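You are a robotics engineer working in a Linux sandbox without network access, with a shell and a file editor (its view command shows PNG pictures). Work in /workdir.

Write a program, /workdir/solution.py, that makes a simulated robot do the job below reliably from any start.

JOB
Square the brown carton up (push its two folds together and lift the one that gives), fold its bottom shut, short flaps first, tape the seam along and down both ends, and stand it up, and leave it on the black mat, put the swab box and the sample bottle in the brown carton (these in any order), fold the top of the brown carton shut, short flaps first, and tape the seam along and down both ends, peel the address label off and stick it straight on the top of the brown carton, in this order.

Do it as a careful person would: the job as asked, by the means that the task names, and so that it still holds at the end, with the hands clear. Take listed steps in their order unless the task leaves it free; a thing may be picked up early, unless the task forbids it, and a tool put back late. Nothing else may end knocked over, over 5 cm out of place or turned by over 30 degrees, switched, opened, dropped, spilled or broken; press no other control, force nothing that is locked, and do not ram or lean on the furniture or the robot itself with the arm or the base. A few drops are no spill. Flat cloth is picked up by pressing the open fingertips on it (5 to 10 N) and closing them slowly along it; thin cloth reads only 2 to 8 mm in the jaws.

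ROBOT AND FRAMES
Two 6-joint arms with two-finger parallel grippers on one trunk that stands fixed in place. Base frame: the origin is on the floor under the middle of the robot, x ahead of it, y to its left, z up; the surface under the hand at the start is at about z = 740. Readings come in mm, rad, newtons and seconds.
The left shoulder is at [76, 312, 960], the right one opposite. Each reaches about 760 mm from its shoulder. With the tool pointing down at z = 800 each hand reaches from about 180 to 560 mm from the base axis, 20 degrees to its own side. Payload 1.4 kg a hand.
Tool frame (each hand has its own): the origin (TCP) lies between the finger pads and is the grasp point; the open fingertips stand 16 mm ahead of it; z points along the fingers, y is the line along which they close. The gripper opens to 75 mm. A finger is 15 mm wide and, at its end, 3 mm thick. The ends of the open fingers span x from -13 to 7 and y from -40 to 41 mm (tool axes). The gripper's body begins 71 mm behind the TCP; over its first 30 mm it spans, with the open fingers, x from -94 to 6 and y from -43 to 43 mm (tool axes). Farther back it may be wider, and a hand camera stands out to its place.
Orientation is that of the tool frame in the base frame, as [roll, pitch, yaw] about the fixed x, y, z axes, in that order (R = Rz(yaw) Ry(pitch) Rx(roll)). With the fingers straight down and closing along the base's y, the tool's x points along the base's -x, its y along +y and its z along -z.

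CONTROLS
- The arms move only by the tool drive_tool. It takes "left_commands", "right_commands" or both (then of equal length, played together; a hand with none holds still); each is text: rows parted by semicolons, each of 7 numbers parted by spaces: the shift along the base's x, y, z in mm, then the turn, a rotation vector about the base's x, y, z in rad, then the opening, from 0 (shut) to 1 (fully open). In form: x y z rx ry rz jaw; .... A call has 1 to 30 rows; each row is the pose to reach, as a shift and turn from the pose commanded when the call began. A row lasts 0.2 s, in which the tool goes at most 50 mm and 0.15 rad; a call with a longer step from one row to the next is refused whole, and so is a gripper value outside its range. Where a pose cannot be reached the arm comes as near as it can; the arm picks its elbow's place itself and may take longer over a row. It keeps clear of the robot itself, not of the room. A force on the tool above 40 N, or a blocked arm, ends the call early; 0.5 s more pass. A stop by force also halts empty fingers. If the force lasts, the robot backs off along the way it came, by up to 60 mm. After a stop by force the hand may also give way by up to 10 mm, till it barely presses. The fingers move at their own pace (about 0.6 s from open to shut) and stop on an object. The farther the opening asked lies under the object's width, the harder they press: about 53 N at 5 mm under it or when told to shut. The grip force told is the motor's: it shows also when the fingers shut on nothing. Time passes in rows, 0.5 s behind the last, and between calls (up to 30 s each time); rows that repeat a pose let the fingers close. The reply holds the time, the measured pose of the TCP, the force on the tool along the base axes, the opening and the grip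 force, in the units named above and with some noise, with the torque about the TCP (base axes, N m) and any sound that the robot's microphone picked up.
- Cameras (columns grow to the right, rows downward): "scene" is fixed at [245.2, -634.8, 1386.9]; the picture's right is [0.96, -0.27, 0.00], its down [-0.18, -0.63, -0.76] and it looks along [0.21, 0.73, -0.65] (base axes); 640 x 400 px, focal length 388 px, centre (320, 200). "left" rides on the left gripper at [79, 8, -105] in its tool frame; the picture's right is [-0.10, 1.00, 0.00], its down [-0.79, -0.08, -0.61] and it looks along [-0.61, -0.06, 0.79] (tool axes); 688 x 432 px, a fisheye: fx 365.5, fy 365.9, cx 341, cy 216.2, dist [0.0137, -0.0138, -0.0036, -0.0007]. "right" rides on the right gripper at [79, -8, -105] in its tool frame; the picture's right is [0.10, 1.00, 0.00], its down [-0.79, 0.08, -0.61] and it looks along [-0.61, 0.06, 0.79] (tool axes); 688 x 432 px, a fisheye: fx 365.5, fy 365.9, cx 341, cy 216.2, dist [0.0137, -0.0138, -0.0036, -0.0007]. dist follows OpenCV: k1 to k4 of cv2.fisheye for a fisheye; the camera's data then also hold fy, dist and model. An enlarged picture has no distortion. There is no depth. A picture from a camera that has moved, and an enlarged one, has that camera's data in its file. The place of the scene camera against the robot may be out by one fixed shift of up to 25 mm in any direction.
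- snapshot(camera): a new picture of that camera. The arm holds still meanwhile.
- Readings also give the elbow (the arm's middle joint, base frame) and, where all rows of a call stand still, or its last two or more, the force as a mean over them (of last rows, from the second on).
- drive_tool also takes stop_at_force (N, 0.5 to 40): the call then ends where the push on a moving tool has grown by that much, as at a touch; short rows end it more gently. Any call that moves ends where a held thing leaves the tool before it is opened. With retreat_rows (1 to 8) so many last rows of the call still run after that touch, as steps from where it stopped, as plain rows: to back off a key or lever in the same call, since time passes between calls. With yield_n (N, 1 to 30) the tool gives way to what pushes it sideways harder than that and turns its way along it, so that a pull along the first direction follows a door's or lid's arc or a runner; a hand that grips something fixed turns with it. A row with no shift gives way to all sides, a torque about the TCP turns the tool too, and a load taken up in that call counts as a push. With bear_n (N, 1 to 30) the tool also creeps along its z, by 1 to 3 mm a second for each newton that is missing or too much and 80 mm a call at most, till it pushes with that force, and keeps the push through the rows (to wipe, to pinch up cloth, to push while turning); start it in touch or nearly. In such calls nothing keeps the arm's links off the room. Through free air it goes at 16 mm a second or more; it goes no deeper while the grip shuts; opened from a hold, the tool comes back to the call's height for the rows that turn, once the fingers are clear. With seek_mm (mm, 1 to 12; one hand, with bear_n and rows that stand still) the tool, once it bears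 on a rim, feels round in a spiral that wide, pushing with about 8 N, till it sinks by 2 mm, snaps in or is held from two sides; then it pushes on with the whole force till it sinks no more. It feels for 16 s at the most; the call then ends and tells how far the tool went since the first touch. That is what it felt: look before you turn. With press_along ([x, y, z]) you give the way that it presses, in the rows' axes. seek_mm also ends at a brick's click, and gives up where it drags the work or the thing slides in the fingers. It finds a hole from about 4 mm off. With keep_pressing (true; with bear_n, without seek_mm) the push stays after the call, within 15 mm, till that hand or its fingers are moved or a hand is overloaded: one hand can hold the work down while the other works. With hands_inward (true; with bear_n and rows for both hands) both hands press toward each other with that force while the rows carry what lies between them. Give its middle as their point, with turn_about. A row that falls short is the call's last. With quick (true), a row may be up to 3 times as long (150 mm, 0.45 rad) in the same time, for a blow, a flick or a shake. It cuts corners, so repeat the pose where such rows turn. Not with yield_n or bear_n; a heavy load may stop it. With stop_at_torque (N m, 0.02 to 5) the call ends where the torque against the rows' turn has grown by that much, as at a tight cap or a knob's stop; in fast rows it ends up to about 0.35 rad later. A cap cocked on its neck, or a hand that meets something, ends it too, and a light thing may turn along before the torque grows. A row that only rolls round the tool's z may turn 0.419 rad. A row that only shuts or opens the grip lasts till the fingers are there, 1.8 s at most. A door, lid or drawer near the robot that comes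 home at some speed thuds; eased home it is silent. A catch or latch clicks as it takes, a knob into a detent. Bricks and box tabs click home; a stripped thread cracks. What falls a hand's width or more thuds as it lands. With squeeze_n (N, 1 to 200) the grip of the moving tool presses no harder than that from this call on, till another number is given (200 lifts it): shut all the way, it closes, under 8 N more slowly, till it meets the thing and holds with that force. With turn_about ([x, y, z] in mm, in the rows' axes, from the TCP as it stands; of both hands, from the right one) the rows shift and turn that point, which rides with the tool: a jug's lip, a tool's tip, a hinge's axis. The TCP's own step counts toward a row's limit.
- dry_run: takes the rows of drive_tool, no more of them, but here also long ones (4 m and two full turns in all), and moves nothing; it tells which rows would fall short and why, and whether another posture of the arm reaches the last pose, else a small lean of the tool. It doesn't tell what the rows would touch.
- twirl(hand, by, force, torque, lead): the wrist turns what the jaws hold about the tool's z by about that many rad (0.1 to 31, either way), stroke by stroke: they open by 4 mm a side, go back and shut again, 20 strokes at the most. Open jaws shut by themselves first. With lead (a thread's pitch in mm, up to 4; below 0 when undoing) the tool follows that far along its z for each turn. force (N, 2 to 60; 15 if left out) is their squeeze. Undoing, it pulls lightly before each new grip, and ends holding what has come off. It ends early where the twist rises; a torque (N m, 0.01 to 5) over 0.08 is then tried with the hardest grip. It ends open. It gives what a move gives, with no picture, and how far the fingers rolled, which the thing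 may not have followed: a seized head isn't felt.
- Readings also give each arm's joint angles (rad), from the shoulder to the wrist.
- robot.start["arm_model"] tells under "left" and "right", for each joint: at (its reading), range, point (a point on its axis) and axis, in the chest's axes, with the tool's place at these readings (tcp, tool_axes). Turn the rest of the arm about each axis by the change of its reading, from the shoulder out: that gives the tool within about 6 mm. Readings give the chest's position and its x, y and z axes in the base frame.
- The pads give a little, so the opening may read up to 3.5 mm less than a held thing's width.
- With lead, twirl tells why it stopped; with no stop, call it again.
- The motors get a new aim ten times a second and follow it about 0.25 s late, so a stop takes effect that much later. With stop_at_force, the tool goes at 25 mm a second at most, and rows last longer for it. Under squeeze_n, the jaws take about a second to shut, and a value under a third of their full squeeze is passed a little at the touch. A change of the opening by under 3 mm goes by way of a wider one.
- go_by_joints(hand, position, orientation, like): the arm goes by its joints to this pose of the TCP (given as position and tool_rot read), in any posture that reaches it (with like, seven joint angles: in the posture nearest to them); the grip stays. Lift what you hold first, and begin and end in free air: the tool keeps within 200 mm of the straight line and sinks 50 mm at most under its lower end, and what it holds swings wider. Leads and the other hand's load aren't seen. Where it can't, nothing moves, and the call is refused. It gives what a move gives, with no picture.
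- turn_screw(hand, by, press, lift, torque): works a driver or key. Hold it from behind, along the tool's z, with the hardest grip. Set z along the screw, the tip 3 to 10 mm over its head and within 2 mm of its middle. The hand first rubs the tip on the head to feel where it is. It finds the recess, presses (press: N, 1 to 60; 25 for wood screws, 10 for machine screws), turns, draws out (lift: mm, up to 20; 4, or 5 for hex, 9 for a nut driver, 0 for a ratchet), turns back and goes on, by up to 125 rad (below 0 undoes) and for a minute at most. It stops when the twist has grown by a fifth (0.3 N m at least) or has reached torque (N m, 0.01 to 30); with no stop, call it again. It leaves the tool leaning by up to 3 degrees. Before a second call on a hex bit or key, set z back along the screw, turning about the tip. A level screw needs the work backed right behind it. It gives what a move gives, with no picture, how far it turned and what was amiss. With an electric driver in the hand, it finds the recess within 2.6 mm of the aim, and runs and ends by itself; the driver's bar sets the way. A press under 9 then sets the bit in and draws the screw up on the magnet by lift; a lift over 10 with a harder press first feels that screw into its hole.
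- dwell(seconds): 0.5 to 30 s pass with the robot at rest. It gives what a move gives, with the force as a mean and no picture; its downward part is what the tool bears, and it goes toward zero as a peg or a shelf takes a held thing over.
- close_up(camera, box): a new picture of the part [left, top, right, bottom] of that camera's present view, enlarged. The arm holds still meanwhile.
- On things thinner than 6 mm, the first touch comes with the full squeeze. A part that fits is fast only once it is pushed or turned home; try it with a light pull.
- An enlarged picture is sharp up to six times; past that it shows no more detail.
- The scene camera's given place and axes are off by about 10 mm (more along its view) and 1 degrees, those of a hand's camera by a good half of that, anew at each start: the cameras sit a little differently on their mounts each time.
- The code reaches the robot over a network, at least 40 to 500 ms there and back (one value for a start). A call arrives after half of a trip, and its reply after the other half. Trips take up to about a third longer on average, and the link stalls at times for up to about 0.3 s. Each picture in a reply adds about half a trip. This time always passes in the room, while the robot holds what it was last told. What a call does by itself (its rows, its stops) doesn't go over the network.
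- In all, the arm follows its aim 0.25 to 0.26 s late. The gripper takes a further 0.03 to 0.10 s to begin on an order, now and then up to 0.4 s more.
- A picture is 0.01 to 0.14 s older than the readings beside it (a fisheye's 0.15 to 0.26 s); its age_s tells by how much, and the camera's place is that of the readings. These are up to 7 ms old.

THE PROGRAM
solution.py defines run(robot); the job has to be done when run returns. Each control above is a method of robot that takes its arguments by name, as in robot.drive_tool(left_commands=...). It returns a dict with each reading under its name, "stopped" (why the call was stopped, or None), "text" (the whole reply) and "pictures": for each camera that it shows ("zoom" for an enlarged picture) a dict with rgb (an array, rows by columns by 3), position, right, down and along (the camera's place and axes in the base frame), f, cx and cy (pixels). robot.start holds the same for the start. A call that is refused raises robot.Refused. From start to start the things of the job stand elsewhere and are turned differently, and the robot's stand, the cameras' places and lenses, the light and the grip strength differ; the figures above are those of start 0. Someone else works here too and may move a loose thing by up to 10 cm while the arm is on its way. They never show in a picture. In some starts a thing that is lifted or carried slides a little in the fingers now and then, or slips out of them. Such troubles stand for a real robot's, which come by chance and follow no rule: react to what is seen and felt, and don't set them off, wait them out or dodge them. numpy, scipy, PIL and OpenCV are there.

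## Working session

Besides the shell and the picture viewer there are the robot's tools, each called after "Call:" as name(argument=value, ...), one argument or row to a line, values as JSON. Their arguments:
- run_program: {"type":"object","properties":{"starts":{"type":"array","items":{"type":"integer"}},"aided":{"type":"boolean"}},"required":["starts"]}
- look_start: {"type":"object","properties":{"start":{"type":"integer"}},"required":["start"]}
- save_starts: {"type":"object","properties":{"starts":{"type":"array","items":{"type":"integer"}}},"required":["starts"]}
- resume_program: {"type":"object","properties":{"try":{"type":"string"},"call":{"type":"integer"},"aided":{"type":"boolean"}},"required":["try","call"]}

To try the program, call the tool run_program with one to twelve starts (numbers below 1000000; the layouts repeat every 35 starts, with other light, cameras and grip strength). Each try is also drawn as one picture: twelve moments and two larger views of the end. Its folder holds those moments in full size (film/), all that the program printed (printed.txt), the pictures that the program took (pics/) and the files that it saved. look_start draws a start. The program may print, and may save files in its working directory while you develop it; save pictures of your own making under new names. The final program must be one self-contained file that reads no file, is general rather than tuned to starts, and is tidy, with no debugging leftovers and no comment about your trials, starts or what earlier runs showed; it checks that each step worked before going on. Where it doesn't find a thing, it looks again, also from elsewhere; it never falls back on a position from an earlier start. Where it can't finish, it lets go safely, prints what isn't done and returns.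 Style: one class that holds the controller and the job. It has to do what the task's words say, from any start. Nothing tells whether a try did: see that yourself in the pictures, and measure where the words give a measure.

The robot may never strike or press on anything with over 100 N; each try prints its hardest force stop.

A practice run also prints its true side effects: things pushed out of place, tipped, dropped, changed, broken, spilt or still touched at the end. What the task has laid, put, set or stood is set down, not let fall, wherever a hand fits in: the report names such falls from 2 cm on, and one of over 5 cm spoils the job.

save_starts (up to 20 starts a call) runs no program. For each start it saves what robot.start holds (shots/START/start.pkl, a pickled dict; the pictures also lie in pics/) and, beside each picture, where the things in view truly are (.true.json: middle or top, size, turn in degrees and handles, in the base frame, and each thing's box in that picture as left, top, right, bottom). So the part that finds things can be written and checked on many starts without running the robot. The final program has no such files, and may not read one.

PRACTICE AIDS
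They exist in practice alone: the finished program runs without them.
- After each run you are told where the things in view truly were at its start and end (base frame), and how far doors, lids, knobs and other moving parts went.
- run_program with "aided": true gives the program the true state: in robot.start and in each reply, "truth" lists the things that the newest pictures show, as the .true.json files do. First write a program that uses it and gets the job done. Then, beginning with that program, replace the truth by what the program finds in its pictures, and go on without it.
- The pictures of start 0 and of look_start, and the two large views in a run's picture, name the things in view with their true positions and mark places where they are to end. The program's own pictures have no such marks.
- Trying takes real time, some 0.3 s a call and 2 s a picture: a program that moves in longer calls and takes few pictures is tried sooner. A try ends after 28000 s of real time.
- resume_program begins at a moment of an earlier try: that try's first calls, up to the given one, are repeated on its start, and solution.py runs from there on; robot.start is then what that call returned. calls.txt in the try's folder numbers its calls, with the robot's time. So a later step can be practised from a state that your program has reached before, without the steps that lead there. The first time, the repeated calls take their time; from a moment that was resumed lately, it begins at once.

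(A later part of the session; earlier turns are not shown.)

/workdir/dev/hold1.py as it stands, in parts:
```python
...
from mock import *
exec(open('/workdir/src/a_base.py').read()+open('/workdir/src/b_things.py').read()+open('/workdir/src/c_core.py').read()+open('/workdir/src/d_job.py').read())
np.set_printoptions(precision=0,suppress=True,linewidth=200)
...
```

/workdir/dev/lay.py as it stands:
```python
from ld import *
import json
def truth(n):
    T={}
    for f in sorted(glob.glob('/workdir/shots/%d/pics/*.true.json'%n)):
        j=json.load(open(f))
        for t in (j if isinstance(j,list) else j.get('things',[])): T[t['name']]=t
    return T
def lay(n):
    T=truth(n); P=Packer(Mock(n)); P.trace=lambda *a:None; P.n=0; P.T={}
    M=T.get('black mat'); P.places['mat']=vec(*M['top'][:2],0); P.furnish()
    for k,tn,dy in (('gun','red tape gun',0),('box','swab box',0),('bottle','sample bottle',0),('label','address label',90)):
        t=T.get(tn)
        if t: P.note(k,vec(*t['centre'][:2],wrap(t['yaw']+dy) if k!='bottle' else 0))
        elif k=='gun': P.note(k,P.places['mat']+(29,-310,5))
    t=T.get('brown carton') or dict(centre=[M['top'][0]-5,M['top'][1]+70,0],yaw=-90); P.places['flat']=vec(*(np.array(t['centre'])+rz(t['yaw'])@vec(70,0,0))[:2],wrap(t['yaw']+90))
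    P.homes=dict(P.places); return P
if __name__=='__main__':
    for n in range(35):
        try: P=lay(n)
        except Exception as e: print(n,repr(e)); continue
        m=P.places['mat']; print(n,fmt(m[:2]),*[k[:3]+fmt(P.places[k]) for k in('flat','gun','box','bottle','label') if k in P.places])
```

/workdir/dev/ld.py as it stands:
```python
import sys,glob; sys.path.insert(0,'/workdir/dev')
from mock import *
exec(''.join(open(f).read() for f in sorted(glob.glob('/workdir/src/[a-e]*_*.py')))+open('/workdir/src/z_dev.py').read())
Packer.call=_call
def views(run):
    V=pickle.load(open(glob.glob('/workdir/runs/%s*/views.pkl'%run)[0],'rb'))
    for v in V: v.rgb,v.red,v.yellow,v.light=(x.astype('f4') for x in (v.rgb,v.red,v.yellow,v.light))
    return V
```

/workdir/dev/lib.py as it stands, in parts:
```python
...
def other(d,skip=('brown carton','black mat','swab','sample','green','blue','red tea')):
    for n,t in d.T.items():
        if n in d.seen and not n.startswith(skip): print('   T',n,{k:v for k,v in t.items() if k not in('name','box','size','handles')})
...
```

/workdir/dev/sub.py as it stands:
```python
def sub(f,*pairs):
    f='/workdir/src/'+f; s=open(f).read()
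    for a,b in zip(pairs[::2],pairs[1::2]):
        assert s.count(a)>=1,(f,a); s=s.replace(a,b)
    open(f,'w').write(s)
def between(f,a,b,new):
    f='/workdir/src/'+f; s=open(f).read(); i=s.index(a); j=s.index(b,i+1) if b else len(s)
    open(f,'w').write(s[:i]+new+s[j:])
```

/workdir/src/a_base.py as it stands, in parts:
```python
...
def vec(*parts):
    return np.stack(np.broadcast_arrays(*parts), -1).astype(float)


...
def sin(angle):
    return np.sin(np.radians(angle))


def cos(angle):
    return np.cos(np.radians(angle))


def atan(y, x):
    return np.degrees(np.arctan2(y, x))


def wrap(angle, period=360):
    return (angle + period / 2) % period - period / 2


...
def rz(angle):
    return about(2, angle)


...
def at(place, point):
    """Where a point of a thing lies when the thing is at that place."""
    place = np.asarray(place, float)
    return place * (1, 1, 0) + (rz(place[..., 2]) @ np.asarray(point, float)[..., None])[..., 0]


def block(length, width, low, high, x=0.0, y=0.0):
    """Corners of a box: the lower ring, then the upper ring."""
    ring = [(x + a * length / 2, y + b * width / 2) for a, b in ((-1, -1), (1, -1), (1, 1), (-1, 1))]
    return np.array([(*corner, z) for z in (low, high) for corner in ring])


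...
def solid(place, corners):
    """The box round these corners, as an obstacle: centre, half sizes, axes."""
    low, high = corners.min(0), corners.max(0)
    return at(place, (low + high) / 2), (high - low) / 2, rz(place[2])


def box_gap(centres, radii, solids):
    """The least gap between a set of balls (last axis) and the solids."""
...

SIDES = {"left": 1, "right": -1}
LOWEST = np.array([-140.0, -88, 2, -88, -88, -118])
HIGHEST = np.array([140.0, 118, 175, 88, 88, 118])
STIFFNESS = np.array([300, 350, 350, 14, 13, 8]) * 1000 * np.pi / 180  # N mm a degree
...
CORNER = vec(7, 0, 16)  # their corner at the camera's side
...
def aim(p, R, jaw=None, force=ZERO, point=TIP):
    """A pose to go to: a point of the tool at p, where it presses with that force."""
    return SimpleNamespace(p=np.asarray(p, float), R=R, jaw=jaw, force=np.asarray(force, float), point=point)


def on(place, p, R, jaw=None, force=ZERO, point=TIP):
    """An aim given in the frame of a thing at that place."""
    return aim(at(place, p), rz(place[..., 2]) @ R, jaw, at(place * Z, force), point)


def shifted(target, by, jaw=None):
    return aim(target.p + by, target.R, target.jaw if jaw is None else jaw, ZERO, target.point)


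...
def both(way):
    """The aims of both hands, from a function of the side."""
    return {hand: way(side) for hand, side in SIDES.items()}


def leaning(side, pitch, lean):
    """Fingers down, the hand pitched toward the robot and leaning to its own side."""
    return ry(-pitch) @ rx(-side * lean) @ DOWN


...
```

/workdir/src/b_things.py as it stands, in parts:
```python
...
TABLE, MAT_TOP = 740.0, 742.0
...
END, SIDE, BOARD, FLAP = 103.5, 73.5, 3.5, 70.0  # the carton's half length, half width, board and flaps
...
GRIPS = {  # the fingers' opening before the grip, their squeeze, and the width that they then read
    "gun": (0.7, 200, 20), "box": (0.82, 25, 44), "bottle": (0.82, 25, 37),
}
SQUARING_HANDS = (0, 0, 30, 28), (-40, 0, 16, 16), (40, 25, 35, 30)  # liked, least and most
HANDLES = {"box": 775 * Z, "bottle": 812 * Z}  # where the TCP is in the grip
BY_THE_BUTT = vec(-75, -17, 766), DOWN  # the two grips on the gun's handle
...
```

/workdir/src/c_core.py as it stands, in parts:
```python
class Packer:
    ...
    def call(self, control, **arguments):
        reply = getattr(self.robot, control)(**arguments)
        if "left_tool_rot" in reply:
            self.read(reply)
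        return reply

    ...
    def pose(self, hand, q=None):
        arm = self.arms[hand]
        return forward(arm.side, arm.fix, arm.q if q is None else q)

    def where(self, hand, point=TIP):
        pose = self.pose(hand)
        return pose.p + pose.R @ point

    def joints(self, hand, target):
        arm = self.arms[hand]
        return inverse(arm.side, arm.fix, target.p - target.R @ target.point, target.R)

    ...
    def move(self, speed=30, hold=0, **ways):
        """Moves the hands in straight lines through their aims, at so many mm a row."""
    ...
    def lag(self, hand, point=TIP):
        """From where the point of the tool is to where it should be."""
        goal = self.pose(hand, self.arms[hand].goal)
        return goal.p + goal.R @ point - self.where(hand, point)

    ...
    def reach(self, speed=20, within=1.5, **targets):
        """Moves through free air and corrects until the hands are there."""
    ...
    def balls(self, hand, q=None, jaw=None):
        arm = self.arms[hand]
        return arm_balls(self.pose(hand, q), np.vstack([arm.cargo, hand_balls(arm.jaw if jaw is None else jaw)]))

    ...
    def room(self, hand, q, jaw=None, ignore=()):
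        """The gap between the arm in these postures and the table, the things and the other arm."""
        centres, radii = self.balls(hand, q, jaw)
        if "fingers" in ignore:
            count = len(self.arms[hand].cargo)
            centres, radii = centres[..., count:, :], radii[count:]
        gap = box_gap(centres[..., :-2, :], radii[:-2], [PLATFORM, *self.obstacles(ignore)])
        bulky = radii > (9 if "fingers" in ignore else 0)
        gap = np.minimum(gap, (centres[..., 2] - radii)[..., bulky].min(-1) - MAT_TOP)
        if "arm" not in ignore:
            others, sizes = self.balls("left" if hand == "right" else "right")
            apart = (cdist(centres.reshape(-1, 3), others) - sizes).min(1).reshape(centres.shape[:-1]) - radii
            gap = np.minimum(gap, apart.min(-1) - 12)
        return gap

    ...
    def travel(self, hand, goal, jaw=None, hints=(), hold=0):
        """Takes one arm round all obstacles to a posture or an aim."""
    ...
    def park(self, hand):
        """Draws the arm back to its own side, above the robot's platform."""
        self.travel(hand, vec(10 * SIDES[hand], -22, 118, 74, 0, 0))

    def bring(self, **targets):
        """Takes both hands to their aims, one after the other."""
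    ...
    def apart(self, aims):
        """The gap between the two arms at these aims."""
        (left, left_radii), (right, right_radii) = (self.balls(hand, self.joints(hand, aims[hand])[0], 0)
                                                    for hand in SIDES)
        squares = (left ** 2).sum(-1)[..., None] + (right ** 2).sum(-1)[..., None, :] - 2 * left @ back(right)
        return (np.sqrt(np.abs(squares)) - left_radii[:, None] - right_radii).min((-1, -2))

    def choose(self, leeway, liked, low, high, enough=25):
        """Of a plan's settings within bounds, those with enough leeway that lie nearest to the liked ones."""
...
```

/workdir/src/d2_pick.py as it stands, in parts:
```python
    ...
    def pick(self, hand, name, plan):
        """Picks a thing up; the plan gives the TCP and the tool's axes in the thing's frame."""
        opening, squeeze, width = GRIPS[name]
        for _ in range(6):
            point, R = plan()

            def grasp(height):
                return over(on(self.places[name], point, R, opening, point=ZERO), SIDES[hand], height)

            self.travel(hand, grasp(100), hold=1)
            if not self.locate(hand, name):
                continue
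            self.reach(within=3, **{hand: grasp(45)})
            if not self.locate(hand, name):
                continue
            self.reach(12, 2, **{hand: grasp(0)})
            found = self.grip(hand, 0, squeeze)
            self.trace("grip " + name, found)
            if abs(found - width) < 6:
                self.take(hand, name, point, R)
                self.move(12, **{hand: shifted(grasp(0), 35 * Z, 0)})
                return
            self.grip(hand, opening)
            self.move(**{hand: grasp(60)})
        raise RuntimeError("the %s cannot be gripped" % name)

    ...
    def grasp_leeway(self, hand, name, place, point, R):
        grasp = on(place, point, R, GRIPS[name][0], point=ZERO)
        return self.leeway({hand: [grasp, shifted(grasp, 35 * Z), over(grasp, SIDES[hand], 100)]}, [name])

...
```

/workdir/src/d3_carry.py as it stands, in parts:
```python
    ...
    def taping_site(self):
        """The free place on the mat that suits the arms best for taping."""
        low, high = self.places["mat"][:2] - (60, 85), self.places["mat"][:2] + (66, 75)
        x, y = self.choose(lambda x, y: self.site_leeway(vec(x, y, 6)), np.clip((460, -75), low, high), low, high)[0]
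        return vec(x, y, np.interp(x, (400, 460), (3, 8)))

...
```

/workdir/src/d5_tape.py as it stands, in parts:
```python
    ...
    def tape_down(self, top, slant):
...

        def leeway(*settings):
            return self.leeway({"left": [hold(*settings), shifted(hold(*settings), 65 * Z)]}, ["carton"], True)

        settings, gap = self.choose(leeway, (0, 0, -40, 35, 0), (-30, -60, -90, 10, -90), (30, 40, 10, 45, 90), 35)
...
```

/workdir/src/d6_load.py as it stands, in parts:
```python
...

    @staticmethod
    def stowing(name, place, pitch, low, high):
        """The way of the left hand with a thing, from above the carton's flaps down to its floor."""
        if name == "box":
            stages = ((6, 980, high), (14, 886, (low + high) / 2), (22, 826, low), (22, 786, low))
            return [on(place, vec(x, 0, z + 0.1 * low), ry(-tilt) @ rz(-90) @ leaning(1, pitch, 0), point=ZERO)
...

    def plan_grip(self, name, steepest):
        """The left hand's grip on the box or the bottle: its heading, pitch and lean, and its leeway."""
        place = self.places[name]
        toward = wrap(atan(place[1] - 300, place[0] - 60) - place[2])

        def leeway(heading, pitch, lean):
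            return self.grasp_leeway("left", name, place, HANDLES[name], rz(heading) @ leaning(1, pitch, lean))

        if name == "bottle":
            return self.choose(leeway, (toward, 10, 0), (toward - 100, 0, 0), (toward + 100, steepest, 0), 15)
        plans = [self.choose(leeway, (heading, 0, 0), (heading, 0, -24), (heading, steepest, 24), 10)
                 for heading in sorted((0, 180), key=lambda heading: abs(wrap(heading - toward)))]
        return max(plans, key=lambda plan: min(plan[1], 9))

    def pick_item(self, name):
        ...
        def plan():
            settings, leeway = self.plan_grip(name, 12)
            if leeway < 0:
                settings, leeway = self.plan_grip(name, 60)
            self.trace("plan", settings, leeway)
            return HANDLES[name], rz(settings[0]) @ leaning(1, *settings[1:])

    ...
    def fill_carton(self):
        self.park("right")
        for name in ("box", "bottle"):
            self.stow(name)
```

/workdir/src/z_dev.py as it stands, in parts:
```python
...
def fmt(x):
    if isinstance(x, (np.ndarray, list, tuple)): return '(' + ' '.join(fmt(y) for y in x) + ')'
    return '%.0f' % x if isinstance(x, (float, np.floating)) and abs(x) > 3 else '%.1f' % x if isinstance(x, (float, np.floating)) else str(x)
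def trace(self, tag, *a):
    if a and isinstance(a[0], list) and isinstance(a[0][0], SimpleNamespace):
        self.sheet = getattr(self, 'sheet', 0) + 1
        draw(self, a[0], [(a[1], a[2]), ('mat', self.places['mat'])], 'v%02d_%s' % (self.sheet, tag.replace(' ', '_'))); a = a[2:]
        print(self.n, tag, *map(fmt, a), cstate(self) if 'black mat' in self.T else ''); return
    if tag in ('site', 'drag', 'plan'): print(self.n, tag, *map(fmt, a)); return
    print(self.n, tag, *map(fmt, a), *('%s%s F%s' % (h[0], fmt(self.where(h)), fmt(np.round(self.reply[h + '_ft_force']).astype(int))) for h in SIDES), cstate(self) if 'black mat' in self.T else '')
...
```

```bash
cd /workdir
cat > src/d4_fold.py <<'E'
    # ------------------------------------------------------------------------- folding

    def tip_on(self, flap, angle, force=0, off=0, lever=54):
        """Shut fingertips on a flap, which is its hinge, its outward direction and the hand's axes for each angle."""
        hinge, out, axes = flap
        along, normal = Z * cos(angle) - out * sin(angle), Z * sin(angle) + out * cos(angle)
        return on(self.places["carton"], hinge + lever * along + (4 + off) * normal, axes(angle), 0, -force * normal)

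    def fold(self, goal, stride, most, **flaps):
        """Bends a flap inward under each hand's tips, in step; gives the angles that they came to."""
        place = self.places["carton"]

        def bent(hand):
            hinge, out, _ = flaps[hand]
            lever = (self.where(hand) - at(place, hinge)) @ rz(place[2])
            return wrap(atan(-lever @ out, lever[2]) - 86) + 90

        self.reach(within=3, **{hand: self.tip_on(flap, 0, off=18) for hand, flap in flaps.items()})
        angle, forces, history = 0, np.full(len(flaps), 2.0), []
        for _ in range(30):
            self.move(7, 1, **{hand: self.tip_on(flaps[hand], angle, force) for hand, force in zip(flaps, forces)})
            reached = np.array([bent(hand) for hand in flaps])
            self.trace("fold", angle, reached, forces)
            history.append(reached.min())
            stalled = len(history) > 4 and forces.max() >= most and history[-1] < history[-3] + 2
            if reached.min() > goal - 3 or stalled:
                break
            forces = np.clip(forces + 0.15 * (angle - reached), 0, most)
            angle = min(goal, reached.min() + stride)
        return reached

    def over_flap(self, flap):
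        return shifted(self.tip_on(flap, 0, off=22), 45 * Z)

    def lift_off(self, height):
        """Lifts both hands straight up to that height."""
        self.move(12, **{hand: aim(vec(*self.where(hand)[:2], height), self.pose(hand, arm.goal).R)
                         for hand, arm in self.arms.items()})

    def fold_short(self, top):
        """Bends the short flaps so far in that they spring back to level; what lies under the left one may stop it."""
        place = self.places["carton"]

        def axes(side, pitch):
            return lambda angle: leaning(side, pitch, np.interp(angle, (0, 90, 135, 165), (50, 25, 15, 5)))

        def leeway(pitch):
            return self.leeway(both(lambda side: [
                on(place, vec(-35, side * y, top + z), axes(side, pitch)(angle), 0)
                for angle, y, z in ((0, 127, 95), (90, 48, 0), (150, 72, -50), (150, 72, 80))]), ["carton"])

        pitch = self.choose(leeway, [8], [5], [22], 12)[0][0]
        flaps = both(lambda side: (vec(1.4 * pitch - 45, 101.5 * side, top - 4.5), side * Y, axes(side, pitch)))
        self.trace("plan", pitch, leeway(np.array([pitch])))
        self.bring(**{hand: self.over_flap(flap) for hand, flap in flaps.items()})
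        reached = self.fold(152, 28, 6, **flaps)
        self.call("dwell", seconds=7)
        self.lift_off(top + 80)
        self.trace("folded")
        if (reached < (125, 143)).any():
            raise RuntimeError("the short flaps do not bend in")

    def plan_long(self, top):
        """The far and the near long flap, each for its hand, and the left hand's way to brace the near wall."""
        place = self.places["carton"]
        walls = [solid(place, block(2 * SIDE, 2 * END, TABLE, top))]
        near_up, far_up = ([solid(place, block(BOARD, 2 * END, top, top + FLAP, x))] for x in (-71.5, 71.5))
        swept = [solid(place, block(x, 2 * END, top, top + z, x / 2 - 71.5)) for x, z in ((35, 66), (55, 52), (68, 30))]

        def flap(side, y, pitch, lean, roll):
            return vec(-71.5 * side, y, top - 1.5), -side * X, lambda angle: leaning(side, pitch, lean) @ rz(roll)

        def brace(pitch, lean):
            R = leaning(1, pitch, lean) @ rz(-90)
            return [on(place, vec(-SIDE - off + 22.5 * cos(pitch), 72, top - 9 - 22.5 * sin(pitch)) - far * R[..., 2],
                       R, 0.6) for far, off in ((90, 4), (30, 10), (0, 8), (0, 0))]

        def leeway(hand, flap, work):
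            first, last = ({hand: aims} for aims in ([self.over_flap(flap), self.tip_on(flap, 0)],
                                                     [self.tip_on(flap, 90), self.tip_on(flap, 90, off=85)]))
            return np.minimum(self.leeway(first, ["carton"], work=walls + near_up + far_up),
                              self.leeway(last, ["carton"], work=walls + work))

        def far_leeway(*settings):
            far = flap(-1, *settings)
            return np.min([leeway("right", far, near_up), self.apart(dict(left=way[-1], right=self.tip_on(far, 90))) - 12,
                           self.leeway({"right": [self.tip_on(far, 90, lever=24)]}, ["carton"], work=swept) + 6], 0)

        def near_leeway(*settings):
            near = flap(1, *settings)
            return np.minimum(leeway("left", near, []),
                              self.apart(dict(left=self.tip_on(near, 90), right=self.tip_on(far, 90, lever=24))) - 12)

        settings, gap = self.choose(lambda *settings: self.leeway({"left": brace(*settings)}, ["carton"], work=walls),
                                    (18, 55), (5, 48), (24, 65), 12)
        self.trace("plan", settings, gap)
        way = brace(*settings)
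        settings, gap = self.choose(far_leeway, (50, 15, 40, 0), (15, 5, 20, -90), (55, 60, 60, 90), 16)
        self.trace("plan", settings, gap)
        far = flap(-1, *settings)
        settings, gap = self.choose(near_leeway, (settings[0], 40, 30, 0), (10, 15, 10, -45), (60, 55, 45, 45), 16)
        self.trace("plan", settings, gap)
        return far, flap(1, *settings), way

    def fold_long(self, top):
        """Folds the long flaps down on the short ones; let go, they spring half open.

        For the far flap, the left hand straddles the near one: one finger keeps the left short flap down and the
        other backs the wall.  For the near flap, the right hand holds the carton down by the far one.
        """
        far, near, brace = self.plan_long(top)
        self.bring(left=brace[0], right=self.over_flap(far))
        self.reach(within=3, left=brace[1])
        self.move(7, 1, left=brace[2:])
        self.trace("brace", self.lag("left"))
        reached = self.fold(90, 18, 8, right=far)[0]
        if reached > 78:
            self.move(8, 1, right=[self.tip_on(far, 90, force, lever=24) for force in (5, 16)])
        self.trace("held")
        self.move(12, left=brace[2::-1])
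        if reached > 78:
            self.travel("left", self.over_flap(near))
            reached = self.fold(90, 18, 8, left=near)[0]
            self.call("dwell", seconds=5)
        self.lift_off(top + 85)
        self.trace("folded")
        if reached <= 78:
            raise RuntimeError("the long flaps do not go down")

E
cat dev/p3.py | head -40; cat > dev/q2.py <<'E'
from lay import *
for n in [0,3,6,12,16,18,25,26,31,32,34]:
    P=lay(n); site=P.taping_site(); P.places['carton']=site
    for top in (916,848):
        out=[]; P.trace=lambda t,*a: out.extend(map(fmt,a))
        if top==848:
            P.solids.pop('box',0); P.solids.pop('bottle',0)
        P.solids.pop('gun',0)
        t=time.time(); P.plan_long(top); print(n,fmt(site),top,*out,'%.1fs'%(time.time()-t))
E
cd dev; python3 q2.py
```

```text
from lay import *
for n in (map(int,sys.argv[1:]) if sys.argv[1:] else range(35)):
    P=lay(n); m=P.places['mat']; o=[]; P.trace=lambda tag,*a:o.append(a)
    P.note('carton',m+(0,60,0),'lying tube'); site=P.taping_site()
    g=P.butt_grip(); st=P.plan_stage([g,BY_THE_NECK])
    parts=[]
    for grip in (g,BY_THE_NECK):
        grasp=on(st,*grip,.7,point=ZERO)
        for t in (grasp,shifted(grasp,35*Z),over(grasp,-1,100)):
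            q,s=P.joints('right',t); parts.append((3*s,P.room('right',q,.7,['fingers','gun','arm'])))
    print(n,fmt(m[:2]),'stage',fmt(st),fmt(o[0][0][1]),fmt(o[0][1][1]),fmt(P.free_spot('gun',st)),fmt(parts))
0 (460 -75 8) 916 (24 52) -30 (51 29 32 28) 15 (51 40 30 0.0) 16 1.2s
0 (460 -75 8) 848 (24 52) -30 (50 20 37 23) 16 (50 40 30 0.3) 31 0.9s
3 (451 -75 7) 916 (24 52) -29 (50 25 37 30) 16 (50 40 30 -0.3) 26 1.1s
3 (451 -75 7) 848 (24 52) -29 (51 14 36 -77) 18 (58 43 35 -31) 16 1.0s
6 (401 -75 3) 916 (24 52) -24 (48 18 36 15) 16 (48 40 30 -0.0) 30 1.1s
6 (401 -75 3) 848 (24 52) -24 (50 10 37 -73) 16 (54 50 32 1.9) 16 0.9s
12 (460 -99 8) 916 (24 52) -38 (53 28 34 30) 16 (53 40 30 -0.0) 18 1.1s
12 (460 -99 8) 848 (24 52) -38 (49 19 38 19) 16 (49 40 30 0.1) 32 0.9s
16 (475 -77 8) 916 (24 51) -28 (44 32 33 26) 14 (44 40 30 -0.0) 20 1.1s
16 (475 -77 8) 848 (24 51) -28 (50 24 34 30) 20 (50 40 30 -0.0) 19 0.9s
18 (401 -75 3) 916 (24 52) -24 (48 18 36 15) 16 (48 40 30 -0.0) 30 1.1s
18 (401 -75 3) 848 (24 52) -24 (50 10 37 -73) 16 (54 50 32 1.9) 16 0.9s
25 (460 -75 8) 916 (24 51) -30 (51 29 34 30) 15 (51 40 30 0.2) 18 1.1s
25 (460 -75 8) 848 (24 52) -30 (47 20 39 22) 17 (48 40 30 0.4) 31 1.0s
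26 (401 -75 3) 916 (24 52) -24 (48 18 36 15) 16 (48 40 30 -0.0) 30 1.1s
26 (401 -75 3) 848 (24 52) -24 (50 10 37 -73) 16 (54 50 32 1.9) 16 0.9s
31 (401 -35 3) 916 (24 53) -4 (49 19 37 19) 16 (49 40 30 0.2) 31 1.1s
31 (401 -35 3) 848 (24 53) -4 (50 8 38 -72) 16 (54 47 31 -0.8) 16 0.9s
32 (460 -75 8) 916 (24 51) -30 (51 29 34 30) 16 (51 40 30 0.1) 17 1.1s
32 (460 -75 8) 848 (24 52) -30 (51 20 38 22) 17 (51 40 30 -0.1) 31 0.9s
34 (460 -35 8) 916 (24 52) -14 (46 32 33 27) 14 (45 40 30 -0.3) 19 1.2s
34 (460 -35 8) 848 (24 52) -14 (48 23 38 25) 17 (48 40 30 0.2) 30 1.0s
```

```bash
cd /workdir/dev; cat > q3.py <<'E'
from lay import *
P=lay(3); place=P.taping_site(); top=848
walls = [solid(place, block(2 * SIDE, 2 * END, TABLE, top))]
for roll in (-90,90):
  for pitch,lean in ((18,55),(24,52),(18,45),(10,45),(30,45),(30,55)):
    R = leaning(1, pitch, lean) @ rz(roll)
    o=[]
    for far,off in ((90,4),(0,0)):
        t=on(place, vec(-SIDE - off + 22.5 * cos(pitch), 72, top - 9 - 22.5 * sin(pitch)) - far * R[..., 2], R, 0.6)
        q,s=P.joints('left',t); c,r=P.balls('left',q,.6)
        o+=[fmt(q),fmt(s),fmt(P.room('left',q,.6,['fingers','arm'])),fmt(box_gap(c[r>8],r[r>8],walls))]
    print(roll,pitch,lean,fmt(R[:,0]),*o)
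E
python3 q3.py
```

```text
-90 18 55 (-0.3 -0.6 0.8) (-15 14 148 -23 -44 -120) -1.6 50 111 (-26 34 137 -39 -36 -130) -12 50 24
-90 24 52 (-0.3 -0.6 0.7) (-18 11 152 -28 -38 -119) -1.0 50 111 (-27 33 139 -41 -30 -127) -9 50 25
-90 18 45 (-0.2 -0.7 0.7) (-21 5 144 -7 -32 -121) -3 50 112 (-29 27 135 -24 -26 -129) -11 50 24
-90 10 45 (-0.1 -0.7 0.7) (-19 8 137 4 -36 -122) -4 50 115 (-27 27 131 -14 -31 -131) -13 50 26
-90 30 45 (-0.4 -0.7 0.6) (-24 4 155 -26 -25 -120) -1.9 50 111 (-31 29 142 -40 -20 -125) -7 50 27
-90 30 55 (-0.4 -0.6 0.7) (-17 17 156 -43 -39 -117) 0.9 50 111 (-27 37 141 -53 -31 -125) -7 41 27
90 18 55 (0.3 0.6 -0.8) (-27 0.0 143 -11 -35 49) 32 50 111 (-35 21 133 -25 -29 43) 42 50 24
90 24 52 (0.3 0.6 -0.7) (-32 -2.8 146 -14 -27 50) 29 50 111 (-39 20 135 -28 -22 45) 40 50 25
90 18 45 (0.2 0.7 -0.7) (-34 -0.9 134 4 -23 47) 41 50 113 (-39 20 126 -11 -19 43) 49 50 26
90 10 45 (0.1 0.7 -0.7) (-30 4 125 14 -29 47) 50 50 116 (-37 22 120 -1.4 -25 41) 55 50 28
90 30 45 (0.4 0.7 -0.6) (-41 -5 146 -13 -12 49) 29 50 111 (-44 20 135 -26 -10 47) 40 50 27
90 30 55 (0.4 0.6 -0.7) (-32 -2.2 154 -28 -27 52) 21 50 111 (-39 22 141 -40 -21 48) 34 50 27
```

```bash
cd /workdir; python3 - <<'E'
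import sys; sys.path.insert(0,'dev')
from sub import *
sub('d4_fold.py','@ rz(-90)','@ rz(90)','R, 0.6) for far','R, 0.6, point=CORNER) for far','(18, 55), (5, 48), (24, 65)','(16, 55), (5, 50), (22, 62)')
sub('b_things.py','HANDLES = {"box": 775 * Z, "bottle": 812 * Z}  # where the TCP is in the grip',
 'HANDLES = {"box": vec(12, 0, 775), "bottle": 812 * Z}  # the box is held off centre, to lie clear of the right flap')
sub('d6_load.py','''        def leeway(heading, pitch, lean):
            return self.grasp_leeway("left", name, place, HANDLES[name], rz(heading) @ leaning(1, pitch, lean))
''','''        def leeway(*settings):
            return self.grasp_leeway("left", name, place, *self.item_grip(name, *settings))
''','return HANDLES[name], rz(settings[0]) @ leaning(1, *settings[1:])','return self.item_grip(name, *settings)',
'''    def plan_grip(self''','''    @staticmethod
    def item_grip(name, heading, pitch, lean):
        return rz(heading) @ HANDLES[name], rz(heading) @ leaning(1, pitch, lean)

    def plan_grip(self''',
'''        self.park("right")
        for name in ("box", "bottle"):''','''        for name in ("box", "bottle"):''')
sub('d2_pick.py','''        opening, squeeze, width = GRIPS[name]
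''','''        opening, squeeze, width = GRIPS[name]
        self.park(OTHER[hand])
''')
sub('a_base.py','''SIDES = {"left": 1, "right": -1}
''','''SIDES = {"left": 1, "right": -1}
OTHER = {"left": "right", "right": "left"}
''')
sub('c_core.py','"left" if hand == "right" else "right"','OTHER[hand]',
'''        self.travel(hand, vec(10 * SIDES[hand], -22, 118, 74, 0, 0))''','''        posture = vec(10 * SIDES[hand], -22, 118, 74, 0, 0)
        if (self.arms[hand].goal != posture).any():
            self.travel(hand, posture)''')
sub('d0_survey.py','"left" if hand == "right" else "right"','OTHER[hand]')
E
./res 069_start3 8 11; cd dev; python3 q2.py | head -8
```

```text
069_start3 call 204
1870 solution.py
0 (460 -75 8) 916 (16 55) 25 (53 29 33 28) 15 (53 40 30 0.1) 17 1.1s
0 (460 -75 8) 848 (16 55) 25 (51 20 38 23) 17 (51 40 30 0.0) 31 0.9s
3 (451 -75 7) 916 (16 55) 25 (50 25 37 30) 16 (50 40 30 -0.3) 26 1.1s
3 (451 -75 7) 848 (16 55) 25 (49 30 23 18) 16 (53 41 31 -10) 16 0.9s
6 (401 -75 3) 916 (16 55) 25 (48 18 36 15) 16 (48 40 30 -0.0) 30 1.1s
6 (401 -75 3) 848 (16 55) 25 (48 7 32 -69) 17 (52 47 33 -8) 16 0.9s
12 (460 -99 8) 916 (16 55) 25 (53 28 34 30) 16 (53 40 30 -0.0) 18 1.1s
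12 (460 -99 8) 848 (16 55) 25 (50 19 38 20) 17 (50 40 30 -0.0) 32 0.9s
```

Call:
resume_program(
  try="069_start3",
  call=204,
  aided=true,
)

```text
start 3: the program ran to its end; ended at 674 s after 120 calls; force stops 0; side effects: lab carton front top is still touched; tape gun is still touched; picture: runs/072_start3/film.png
truly, at the start (base frame, mm): brown carton middle [380.0, 70.0, 744.0], turned -90.0 degrees; black mat top [385.0, 0.0, 742.0], turned -90.0 degrees; swab box middle [307.0, 259.0, 760.0], turned 50.0 degrees; brown carton inside top [335.0, 70.0, 815.0], turned -90.0 degrees; sample bottle middle [425.0, 329.0, 777.0], turned 29.0 degrees; address label middle [540.0, 275.0, 815.0], turned -90.0 degrees; brown carton back bottom flap middle [294.0, -70.0, 753.0], turned to 0.0 degrees (shut 90.0, open 0.0); brown carton front bottom flap middle [294.0, 70.0, 744.0], turned to 0.0 degrees (shut 90.0, open 0.0); brown carton right bottom flap middle [298.0, -100.0, 746.0], turned to -0.0 degrees (shut 90.0, open 0.0); brown carton left bottom flap middle [298.0, 100.0, 750.0], turned to 0.0 degrees (shut 90.0, open 0.0); brown carton back wall middle [380.0, -70.0, 753.0], turned to 178.0 degrees (shut 90.0, open 0.0); brown carton right wall middle [380.0, -100.0, 746.0], turned to 2.0 degrees (shut 90.0, open 0.0); brown carton left wall middle [380.0, 100.0, 750.0], turned to 2.0 degrees (shut 90.0, open 0.0); brown carton back top flap middle [466.0, -70.0, 753.0], turned to 0.0 degrees (shut 90.0, open 0.0); brown carton left top flap middle [462.0, 100.0, 750.0], turned to 0.0 degrees (shut 90.0, open 0.0); brown carton right top flap middle [462.0, -100.0, 746.0], turned to -0.0 degrees (shut 90.0, open 0.0)
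truly, at the end (base frame, mm): brown carton middle [556.0, -67.0, 793.0], turned -96.0 degrees; black mat top [385.0, 0.0, 742.0], turned -90.0 degrees; swab box middle [512.0, -55.0, 770.0], turned -98.0 degrees; sample bottle middle [451.0, -59.0, 786.0], turned 26.0 degrees; address label middle [540.0, 275.0, 815.0], turned -90.0 degrees; brown carton front top flap middle [523.0, -63.0, 845.0], turned to 90.3 degrees (shut 90.0, open 0.0); brown carton left top flap middle [495.0, 3.0, 843.0], turned to 90.0 degrees (shut 90.0, open 0.0); red tape gun middle [468.0, -296.0, 906.0], turned 84.0 degrees; brown carton right top flap middle [478.0, -129.0, 844.0], turned to 90.0 degrees (shut 90.0, open 0.0); brown carton back top flap middle [422.0, -59.0, 886.0], turned to 8.1 degrees (shut 90.0, open 0.0); brown carton back wall middle [413.0, -59.0, 800.0], turned to 92.7 degrees (shut 90.0, open 0.0); brown carton left wall middle [495.0, 38.0, 796.0], turned to 87.3 degrees (shut 90.0, open 0.0); brown carton left bottom flap middle [490.0, 3.0, 749.0], turned to 89.8 degrees (shut 90.0, open 0.0); brown carton right wall middle [473.0, -164.0, 797.0], turned to 87.3 degrees (shut 90.0, open 0.0); carton leaflet middle [779.0, 0.0, 873.0], turned -90.0 degrees; green tea towel middle [358.0, -476.0, 757.0]
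truly, parts that move: brown carton back bottom flap turns from 90 (shut) to 0 (open) degrees: 0 at the start, 0 to 90.1 on the way, 90 at the end; brown carton front bottom flap turns from 90 (shut) to 0 (open) degrees: 0 at the start, 0 to 90.3 on the way, 90.1 at the end; brown carton right bottom flap turns from 90 (shut) to 0 (open) degrees: -0 at the start, -0 to 90 on the way, 89.8 at the end; brown carton left bottom flap turns from 90 (shut) to 0 (open) degrees: 0 at the start, 0 to 90 on the way, 89.8 at the end; brown carton back wall turns from 90 (shut) to 0 (open) degrees: 178 at the start, 92.7 to 178 on the way, 92.7 at the end; brown carton right wall turns from 90 (shut) to 0 (open) degrees: 2 at the start, 2 to 87.3 on the way, 87.3 at the end; brown carton left wall turns from 90 (shut) to 0 (open) degrees: 2 at the start, 2 to 87.3 on the way, 87.3 at the end; brown carton back top flap turns from 90 (shut) to 0 (open) degrees: 0 at the start, -1.4 to 19.1 on the way, 8.1 at the end
```

```bash
cd /workdir; N=150 ./logs | tail -n +24 | sed 's/BB[=~]90 //; s/FB[=~]90 //; s/[LR]B[=~][89][09] *//g'
```

```text
237 down (0.7 -0.7 -1.5) l(415 -42 805) F(3 -3 4) r(236 -333 980) F(0 0 0) C=[518 -31 794] y-85 t90 LW=87 
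240 out l(435 -42 991) F(-2 3 -1) r(236 -333 980) F(0 0 -1) C=[518 -31 794] y-85 t90 LW=87 
DONE 8 fill the carton call 240 time 505.7
244 see tall (450 -40 4) (105) (0.9 0.9) C=[518 -31 794] y-85 t90 LW=87 
244 plan (459 -75 8) (25 10) 32
248 carry 5 l(447 71 818) F(-2 6 0) r(462 -135 816) F(-2 -5 -2) C=[517 -24 794] y-85 t90 LW=87 
249 carry 8 l(452 29 817) F(-2 8 2) r(478 -176 816) F(2 -7 0) C=[528 -62 794] y-83 t90 LW=87 
250 carry 9 l(452 29 816) F(-4 9 4) r(478 -176 815) F(0 -6 1) C=[528 -62 794] y-83 t90 LW=87 
251 carry None l(447 57 857) F(0 0 -1) r(483 -204 860) F(-2 0 -1) C=[528 -62 794] y-83 t90 LW=87 
255 see tall (459 -82 6) (78) (0.9 0.8) C=[530 -70 794] y-83 t90 LW=87 
255 plan 8 (31)
259 fold 0 (1.8 2.0) (2.0 2.0) l(414 18 900) F(-2 1 1) r(436 -188 900) F(1 -2 0) C=[530 -69 794] y-83 t90 LW=87 
260 fold 30 (29 28) (1.7 1.7) l(418 -8 895) F(-2 4 2) r(432 -164 894) F(3 -4 3) C=[530 -69 794] y-83 t90 LT=24 LW=87 RT=27
261 fold 56 (54 56) (1.9 1.9) l(421 -28 880) F(-2 2 4) r(429 -144 877) F(3 -3 2) C=[530 -69 794] y-83 t90 LT=49 LW=87 RT=54
262 fold 82 (80 81) (2.1 2.0) l(423 -39 858) F(-4 4 4) r(427 -134 856) F(-2 -3 4) C=[530 -69 794] y-83 t90 LT=75 LW=87 RT=78
263 fold 108 (104 107) (2.6 2.2) l(424 -40 833) F(-2 1 3) r(427 -135 831) F(1 0 4) C=[530 -69 794] y-83 t90 LT=101 LW=87 RT=104
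264 fold 132 (131 131) (3 2.3) l(422 -27 811) F(-1 0 2) r(430 -144 812) F(-1 1 3) C=[530 -69 794] y-83 t90 LT=128 LW=87 RT=125
265 fold 152 (141 149) (3 2.5) l(421 -21 804) F(-2 -2 8) r(432 -156 800) F(-2 3 1) C=[530 -69 794] y-83 t90 LT=136 LW=87 RT=143
266 fold 152 (142 151) (5 2.9) l(421 -20 804) F(2 -5 10) r(432 -157 799) F(-2 1 2) C=[530 -69 794] y-83 t90 LT=136 LW=87 RT=144
267 fold 152 (142 153) (6 3) l(421 -20 803) F(2 -5 12) r(433 -159 798) F(-4 1 2) C=[530 -69 794] y-83 t90 LT=136 LW=87 RT=146
269 folded l(421 -18 928) F(-3 3 -1) r(433 -160 927) F(0 0 -1) C=[528 -62 794] y-83 t90 LT=82 LW=87 RT=88
273 see tall (459 -78 7) (66) (0.8 0.8) C=[528 -62 794] y-83 t90 LT=82 LW=87 RT=88
273 plan (16 55) 25
273 plan (47 32 25 13) 16
273 plan (50 40 31 -10) 16
277 brace (-1.2 2.0 -3) l(399 -19 841) F(-2 1 2) r(549 -18 946) F(0 0 0) C=[528 -63 794] y-83 t90 LT=90 LW=87 RT=88
279 fold 0 (-2.3) (2.0) l(398 -19 840) F(-3 1 2) r(530 -21 902) F(6 1 2) C=[528 -63 795] y-83 t90 FT=8 LT=90 LW=87 RT=88
280 fold 16 (8) (2.3) l(397 -20 841) F(-3 1 3) r(520 -23 903) F(4 -1 1) C=[526 -64 798] y-83 t91 FT=13 LT=92 LW=87 RT=88
281 fold 26 (19) (4) l(397 -20 841) F(-3 0 2) r(510 -25 900) F(6 1 3) C=[525 -65 798] y-83 t91 FT=21 LT=92 LW=87 RT=88
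282 fold 37 (36) (5) l(396 -20 840) F(-3 1 2) r(497 -28 891) F(6 1 3) C=[524 -68 796] y-85 t91 BB=89 FT=33 LT=92 LW=87 RT=88
283 fold 54 (43) (5) l(396 -20 840) F(-2 1 2) r(492 -28 886) F(5 -2 7) C=[523 -68 794] y-85 t90 BB=89 FT=38 LT=92 LW=87 RT=88
284 fold 61 (59) (6) l(396 -20 840) F(-1 2 3) r(483 -30 876) F(5 1 6) C=[523 -68 794] y-85 t90 FT=55 LT=92 LW=87 RT=88
285 fold 77 (80) (7) l(396 -20 840) F(-3 0 2) r(473 -31 860) F(1 1 6) C=[523 -68 794] y-85 t90 FT=78 LT=92 LW=87 RT=88
286 fold 90 (91) (6) l(396 -20 840) F(-2 1 2) r(471 -33 850) F(0 0 6) C=[523 -68 794] y-85 t90 FT=89 LT=92 LW=87 RT=89
287 held l(398 -18 839) F(-2 1 2) r(487 -27 845) F(-3 -2 20) C=[538 -57 794] y-84 t90 FT=90 LT=92 LW=87 RT=90
291 fold 0 (6) (2.0) l(383 -36 903) F(-1 2 1) r(486 -27 845) F(-4 -2 20) C=[538 -57 794] y-84 t90 FT=90 LT=92 LW=87 RT=90
292 fold 24 (18) (1.1) l(394 -37 895) F(-5 1 2) r(487 -27 845) F(-3 -2 18) C=[538 -57 794] y-84 t90 BT=8 FT=90 LT=92 LW=87 RT=90
293 fold 36 (28) (2.0) l(399 -35 886) F(-6 1 2) r(490 -26 846) F(-1 -1 16) C=[541 -57 794] y-84 t90 BT=11 FT=90 LT=92 LW=87 RT=90
294 fold 46 (38) (3) l(403 -33 879) F(-7 0 3) r(494 -26 846) F(0 1 15) C=[546 -57 794] y-85 t90 BT=13 FT=90 LT=92 LW=87 RT=90
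295 fold 56 (55) (4) l(407 -30 868) F(-8 1 4) r(500 -27 846) F(2 2 10) C=[551 -59 794] y-87 t90 BT=13 FT=90 LT=92 LW=87 RT=90
296 fold 73 (80) (4) l(410 -32 854) F(-12 2 7) r(505 -28 846) F(2 2 10) C=[555 -62 794] y-88 t90 BT=17 FT=90 LT=92 LW=87 RT=90
297 fold 90 (88) (4) l(418 -40 850) F(-11 2 13) r(511 -31 846) F(5 2 10) C=[564 -66 794] y-87 t90 BT=19 FT=90 LT=92 LW=87 RT=90
299 folded l(418 -39 932) F(0 0 -2) r(512 -32 932) F(5 3 0) C=[562 -74 794] y-93 t90 BT=8 FT=53 LT=88 LW=87 RT=88
303 see roofed (493 -77 -4) (77 62) (0.9 1.0) C=[562 -74 794] y-93 t90 BT=8 FT=53 LT=88 LW=87 RT=88
DONE 9 fold the top call 303 time 628.9
306 locate gun (304 -234 -69) (1.8 0.6 0.6) 0.8 1.0 C=[562 -74 794] y-93 t90 BT=8 FT=53 LT=88 LW=87 RT=88
308 locate gun (305 -235 -69) (0.7 -1.2 0.0) 0.8 1.0 C=[562 -74 794] y-93 t90 BT=8 FT=53 LT=88 LW=87 RT=88
310 grip gun 22 l(237 333 977) F(1 0 0) r(270 -195 751) F(1 0 0) C=[562 -74 794] y-93 t90 BT=8 FT=53 LT=88 LW=87 RT=88
316 hold (-13 -6 6) l(506 -71 842) F(-2 0 17) r(492 -345 951) F(1 0 -3) C=[562 -74 794] y-93 t90 BT=8 FT=90 LT=90 LW=87 RT=90
317 roll -136 792 62 (0.9 -0.7 -0.7) (0.2 -0.1)  l(506 -71 842) F(-1 1 16) r(493 -332 946) F(0 -1 -2) C=[562 -74 794] y-93 t90 BT=8 FT=90 LT=90 LW=87 RT=90
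318 roll -136 792 62 (0.7 -1.3 0.2) (0.0 -0.2)  l(506 -71 842) F(-2 -1 18) r(494 -332 945) F(-1 -1 -3) C=[562 -74 794] y-93 t90 BT=8 FT=90 LT=90 LW=87 RT=90
319 roll -116 792 62 (-2.8 -8 -8) (0.1 0.2)  l(506 -71 842) F(-1 -1 16) r(497 -311 948) F(-1 -4 -2) C=[562 -74 794] y-93 t90 BT=8 FT=90 LT=90 LW=87 RT=90
320 roll -116 812 62 (-4 -8 -6) (0.2 1.1)  l(506 -71 842) F(-1 -2 17) r(497 -311 966) F(1 -4 -7) C=[562 -74 794] y-93 t90 BT=8 FT=90 LT=90 LW=87 RT=90
321 roll -116 792 62 (-1.4 -10 -4) (-0.0 1.0)  l(506 -71 842) F(-1 0 16) r(493 -311 944) F(1 -6 -3) C=[562 -74 794] y-93 t90 BT=8 FT=90 LT=90 LW=87 RT=90
322 roll -116 812 62 (-0.1 -14 -1.7) (0.6 0.8)  l(506 -70 842) F(0 1 18) r(494 -308 960) F(0 -5 -7) C=[563 -72 794] y-95 t89 BT=8 FT=90 LT=90 LW=87 RT=90
323 roll -116 792 62 (1.5 -15 -0.7) (0.4 0.4) heard: rip l(505 -69 841) F(-1 1 18) r(493 -308 938) F(1 -5 -9) C=[563 -71 794] y-95 t89 BT=8 FT=90 LT=90 LW=87 RT=90
324 roll -116 812 62 (-0.5 -19 -3) (1.1 0.6)  l(508 -67 841) F(1 1 17) r(496 -305 959) F(-1 -6 -6) C=[564 -69 793] y-96 t87 BT=8 FT=90 LT=90 LW=87 RT=90
  File "solution.py", line 1760, in tape_top
    self.tape(848)
    ~~~~~~~~~^^^^^
  File "solution.py", line 1569, in tape
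    self.tape_up(top)
    ~~~~~~~~~~~~^^^^^
  File "solution.py", line 1586, in tape_up
    raise RuntimeError("the tape does not stick")
RuntimeError: the tape does not stick
calls 324 cpu 8 time 673.9
```

```bash
cd /workdir; grep -A14 -E "^[0-9]+ plan \(.* .* .* .* .*\) " runs/066_start3/log.txt | cut -c1-200 | tail -22; grep -l . runs/03[0-2]*/printed.txt | while read f; do echo $f; grep -v "^$" $f | tail -22 | cut -c1-170; done | tail -50
```

```text
75 carry 8 l(421 25 915) F(-3 7 0) r(455 -179 914) F(-1 -6 0) C=[385 -85 881] y-80 t97 LW=89
76   fine l(421 23 901) F(-2 6 3) r(456 -180 900) F(4 -6 3) C=[389 -85 863] y-80 t90 LW=89
76 carry 9 l(421 23 901) F(-2 6 3) r(456 -180 900) F(4 -6 3) C=[389 -85 863] y-80 t90 LW=89
77   fine l(423 27 899) F(0 -1 0) r(456 -183 900) F(-2 0 -1) C=[389 -85 863] y-80 t90 LW=89
78   fine l(420 46 899) F(2 -1 0) r(458 -202 899) F(-2 0 0) C=[389 -85 863] y-80 t90 LW=89
79   fine l(418 52 944) F(0 -1 -1) r(459 -207 942) F(0 0 -1) C=[389 -85 863] y-80 t90 LW=89
--
100 plan (41 33 29 36 37) 15
103   fine l(371 -85 970) F(0 0 2) r(556 -53 967) F(4 2 0) C=[389 -82 863] y-81 t90 LB=88 LW=88 RB=88
104   fine l(388 -83 969) F(-4 2 0) r(539 -55 968) F(6 2 2) C=[385 -79 863] y-82 t90 BB=8 FB=6 LB=88 LW=88 RB=88
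104 fold 0 (-1.0 -2.4) (0 0) l(388 -83 969) F(-4 2 0) r(539 -55 968) F(6 2 2) C=[385 -79 863] y-82 t90 BB=8 FB=6 LB=88 LW=88 RB=88
105   fine l(394 -83 967) F(-7 0 0) r(532 -57 969) F(6 1 2) C=[388 -78 863] y-83 t90 BB=13 FB=11 LB=88 LW=87 RB=88
105 fold 12 (5 6) (0.2 0.4) l(394 -83 967) F(-7 0 0) r(532 -57 969) F(6 1 2) C=[388 -78 863] y-83 t90 BB=13 FB=11 LB=88 LW=87 RB=88
106   fine l(400 -81 964) F(-6 0 1) r(525 -60 967) F(7 1 2) C=[391 -76 863] y-85 t90 BB=20 FB=13 LB=88 LW=87 RB=88
106 fold 19 (12 13) (1.1 1.3) l(400 -81 964) F(-6 0 1) r(525 -60 967) F(7 1 2) C=[391 -76 863] y-85 t90 BB=20 FB=13 LB=88 LW=87 RB=88
107   fine l(406 -79 963) F(-9 2 3) r(518 -63 964) F(6 1 0) C=[397 -74 864] y-87 t90 BB=30 FB=15 LB=88 LW=87 RB=88
107 fold 26 (20 23) (2.2 2.2) l(406 -79 963) F(-9 2 3) r(518 -63 964) F(6 1 0) C=[397 -74 864] y-87 t90 BB=30 FB=15 LB=88 LW=87 RB=88
108   fine l(414 -78 960) F(-6 0 3) r(514 -63 961) F(8 1 2) C=[397 -74 863] y-87 t90 BB=33 FB=24 LB=88 LW=87 RB=88
108 fold 34 (30 27) (3 2.7) l(414 -78 960) F(-6 0 3) r(514 -63 961) F(8 1 2) C=[397 -74 863] y-87 t90 BB=33 FB=24 LB=88 LW=87 RB=88
109   fine l(421 -77 956) F(-7 1 2) r(508 -64 957) F(6 1 2) C=[396 -74 863] y-87 t90 BB=41 FB=32 LB=88 LW=87 RB=88
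109 fold 41 (39 36) (4 4) l(421 -77 956) F(-7 1 2) r(508 -64 957) F(6 1 2) C=[396 -74 863] y-87 t90 BB=41 FB=32 LB=88 LW=87 RB=88
110   fine l(427 -77 950) F(-7 -1 4) r(499 -66 950) F(4 1 2) C=[396 -74 863] y-87 t90 BB=52 FB=42 LB=88 LW=87 RB=88
```

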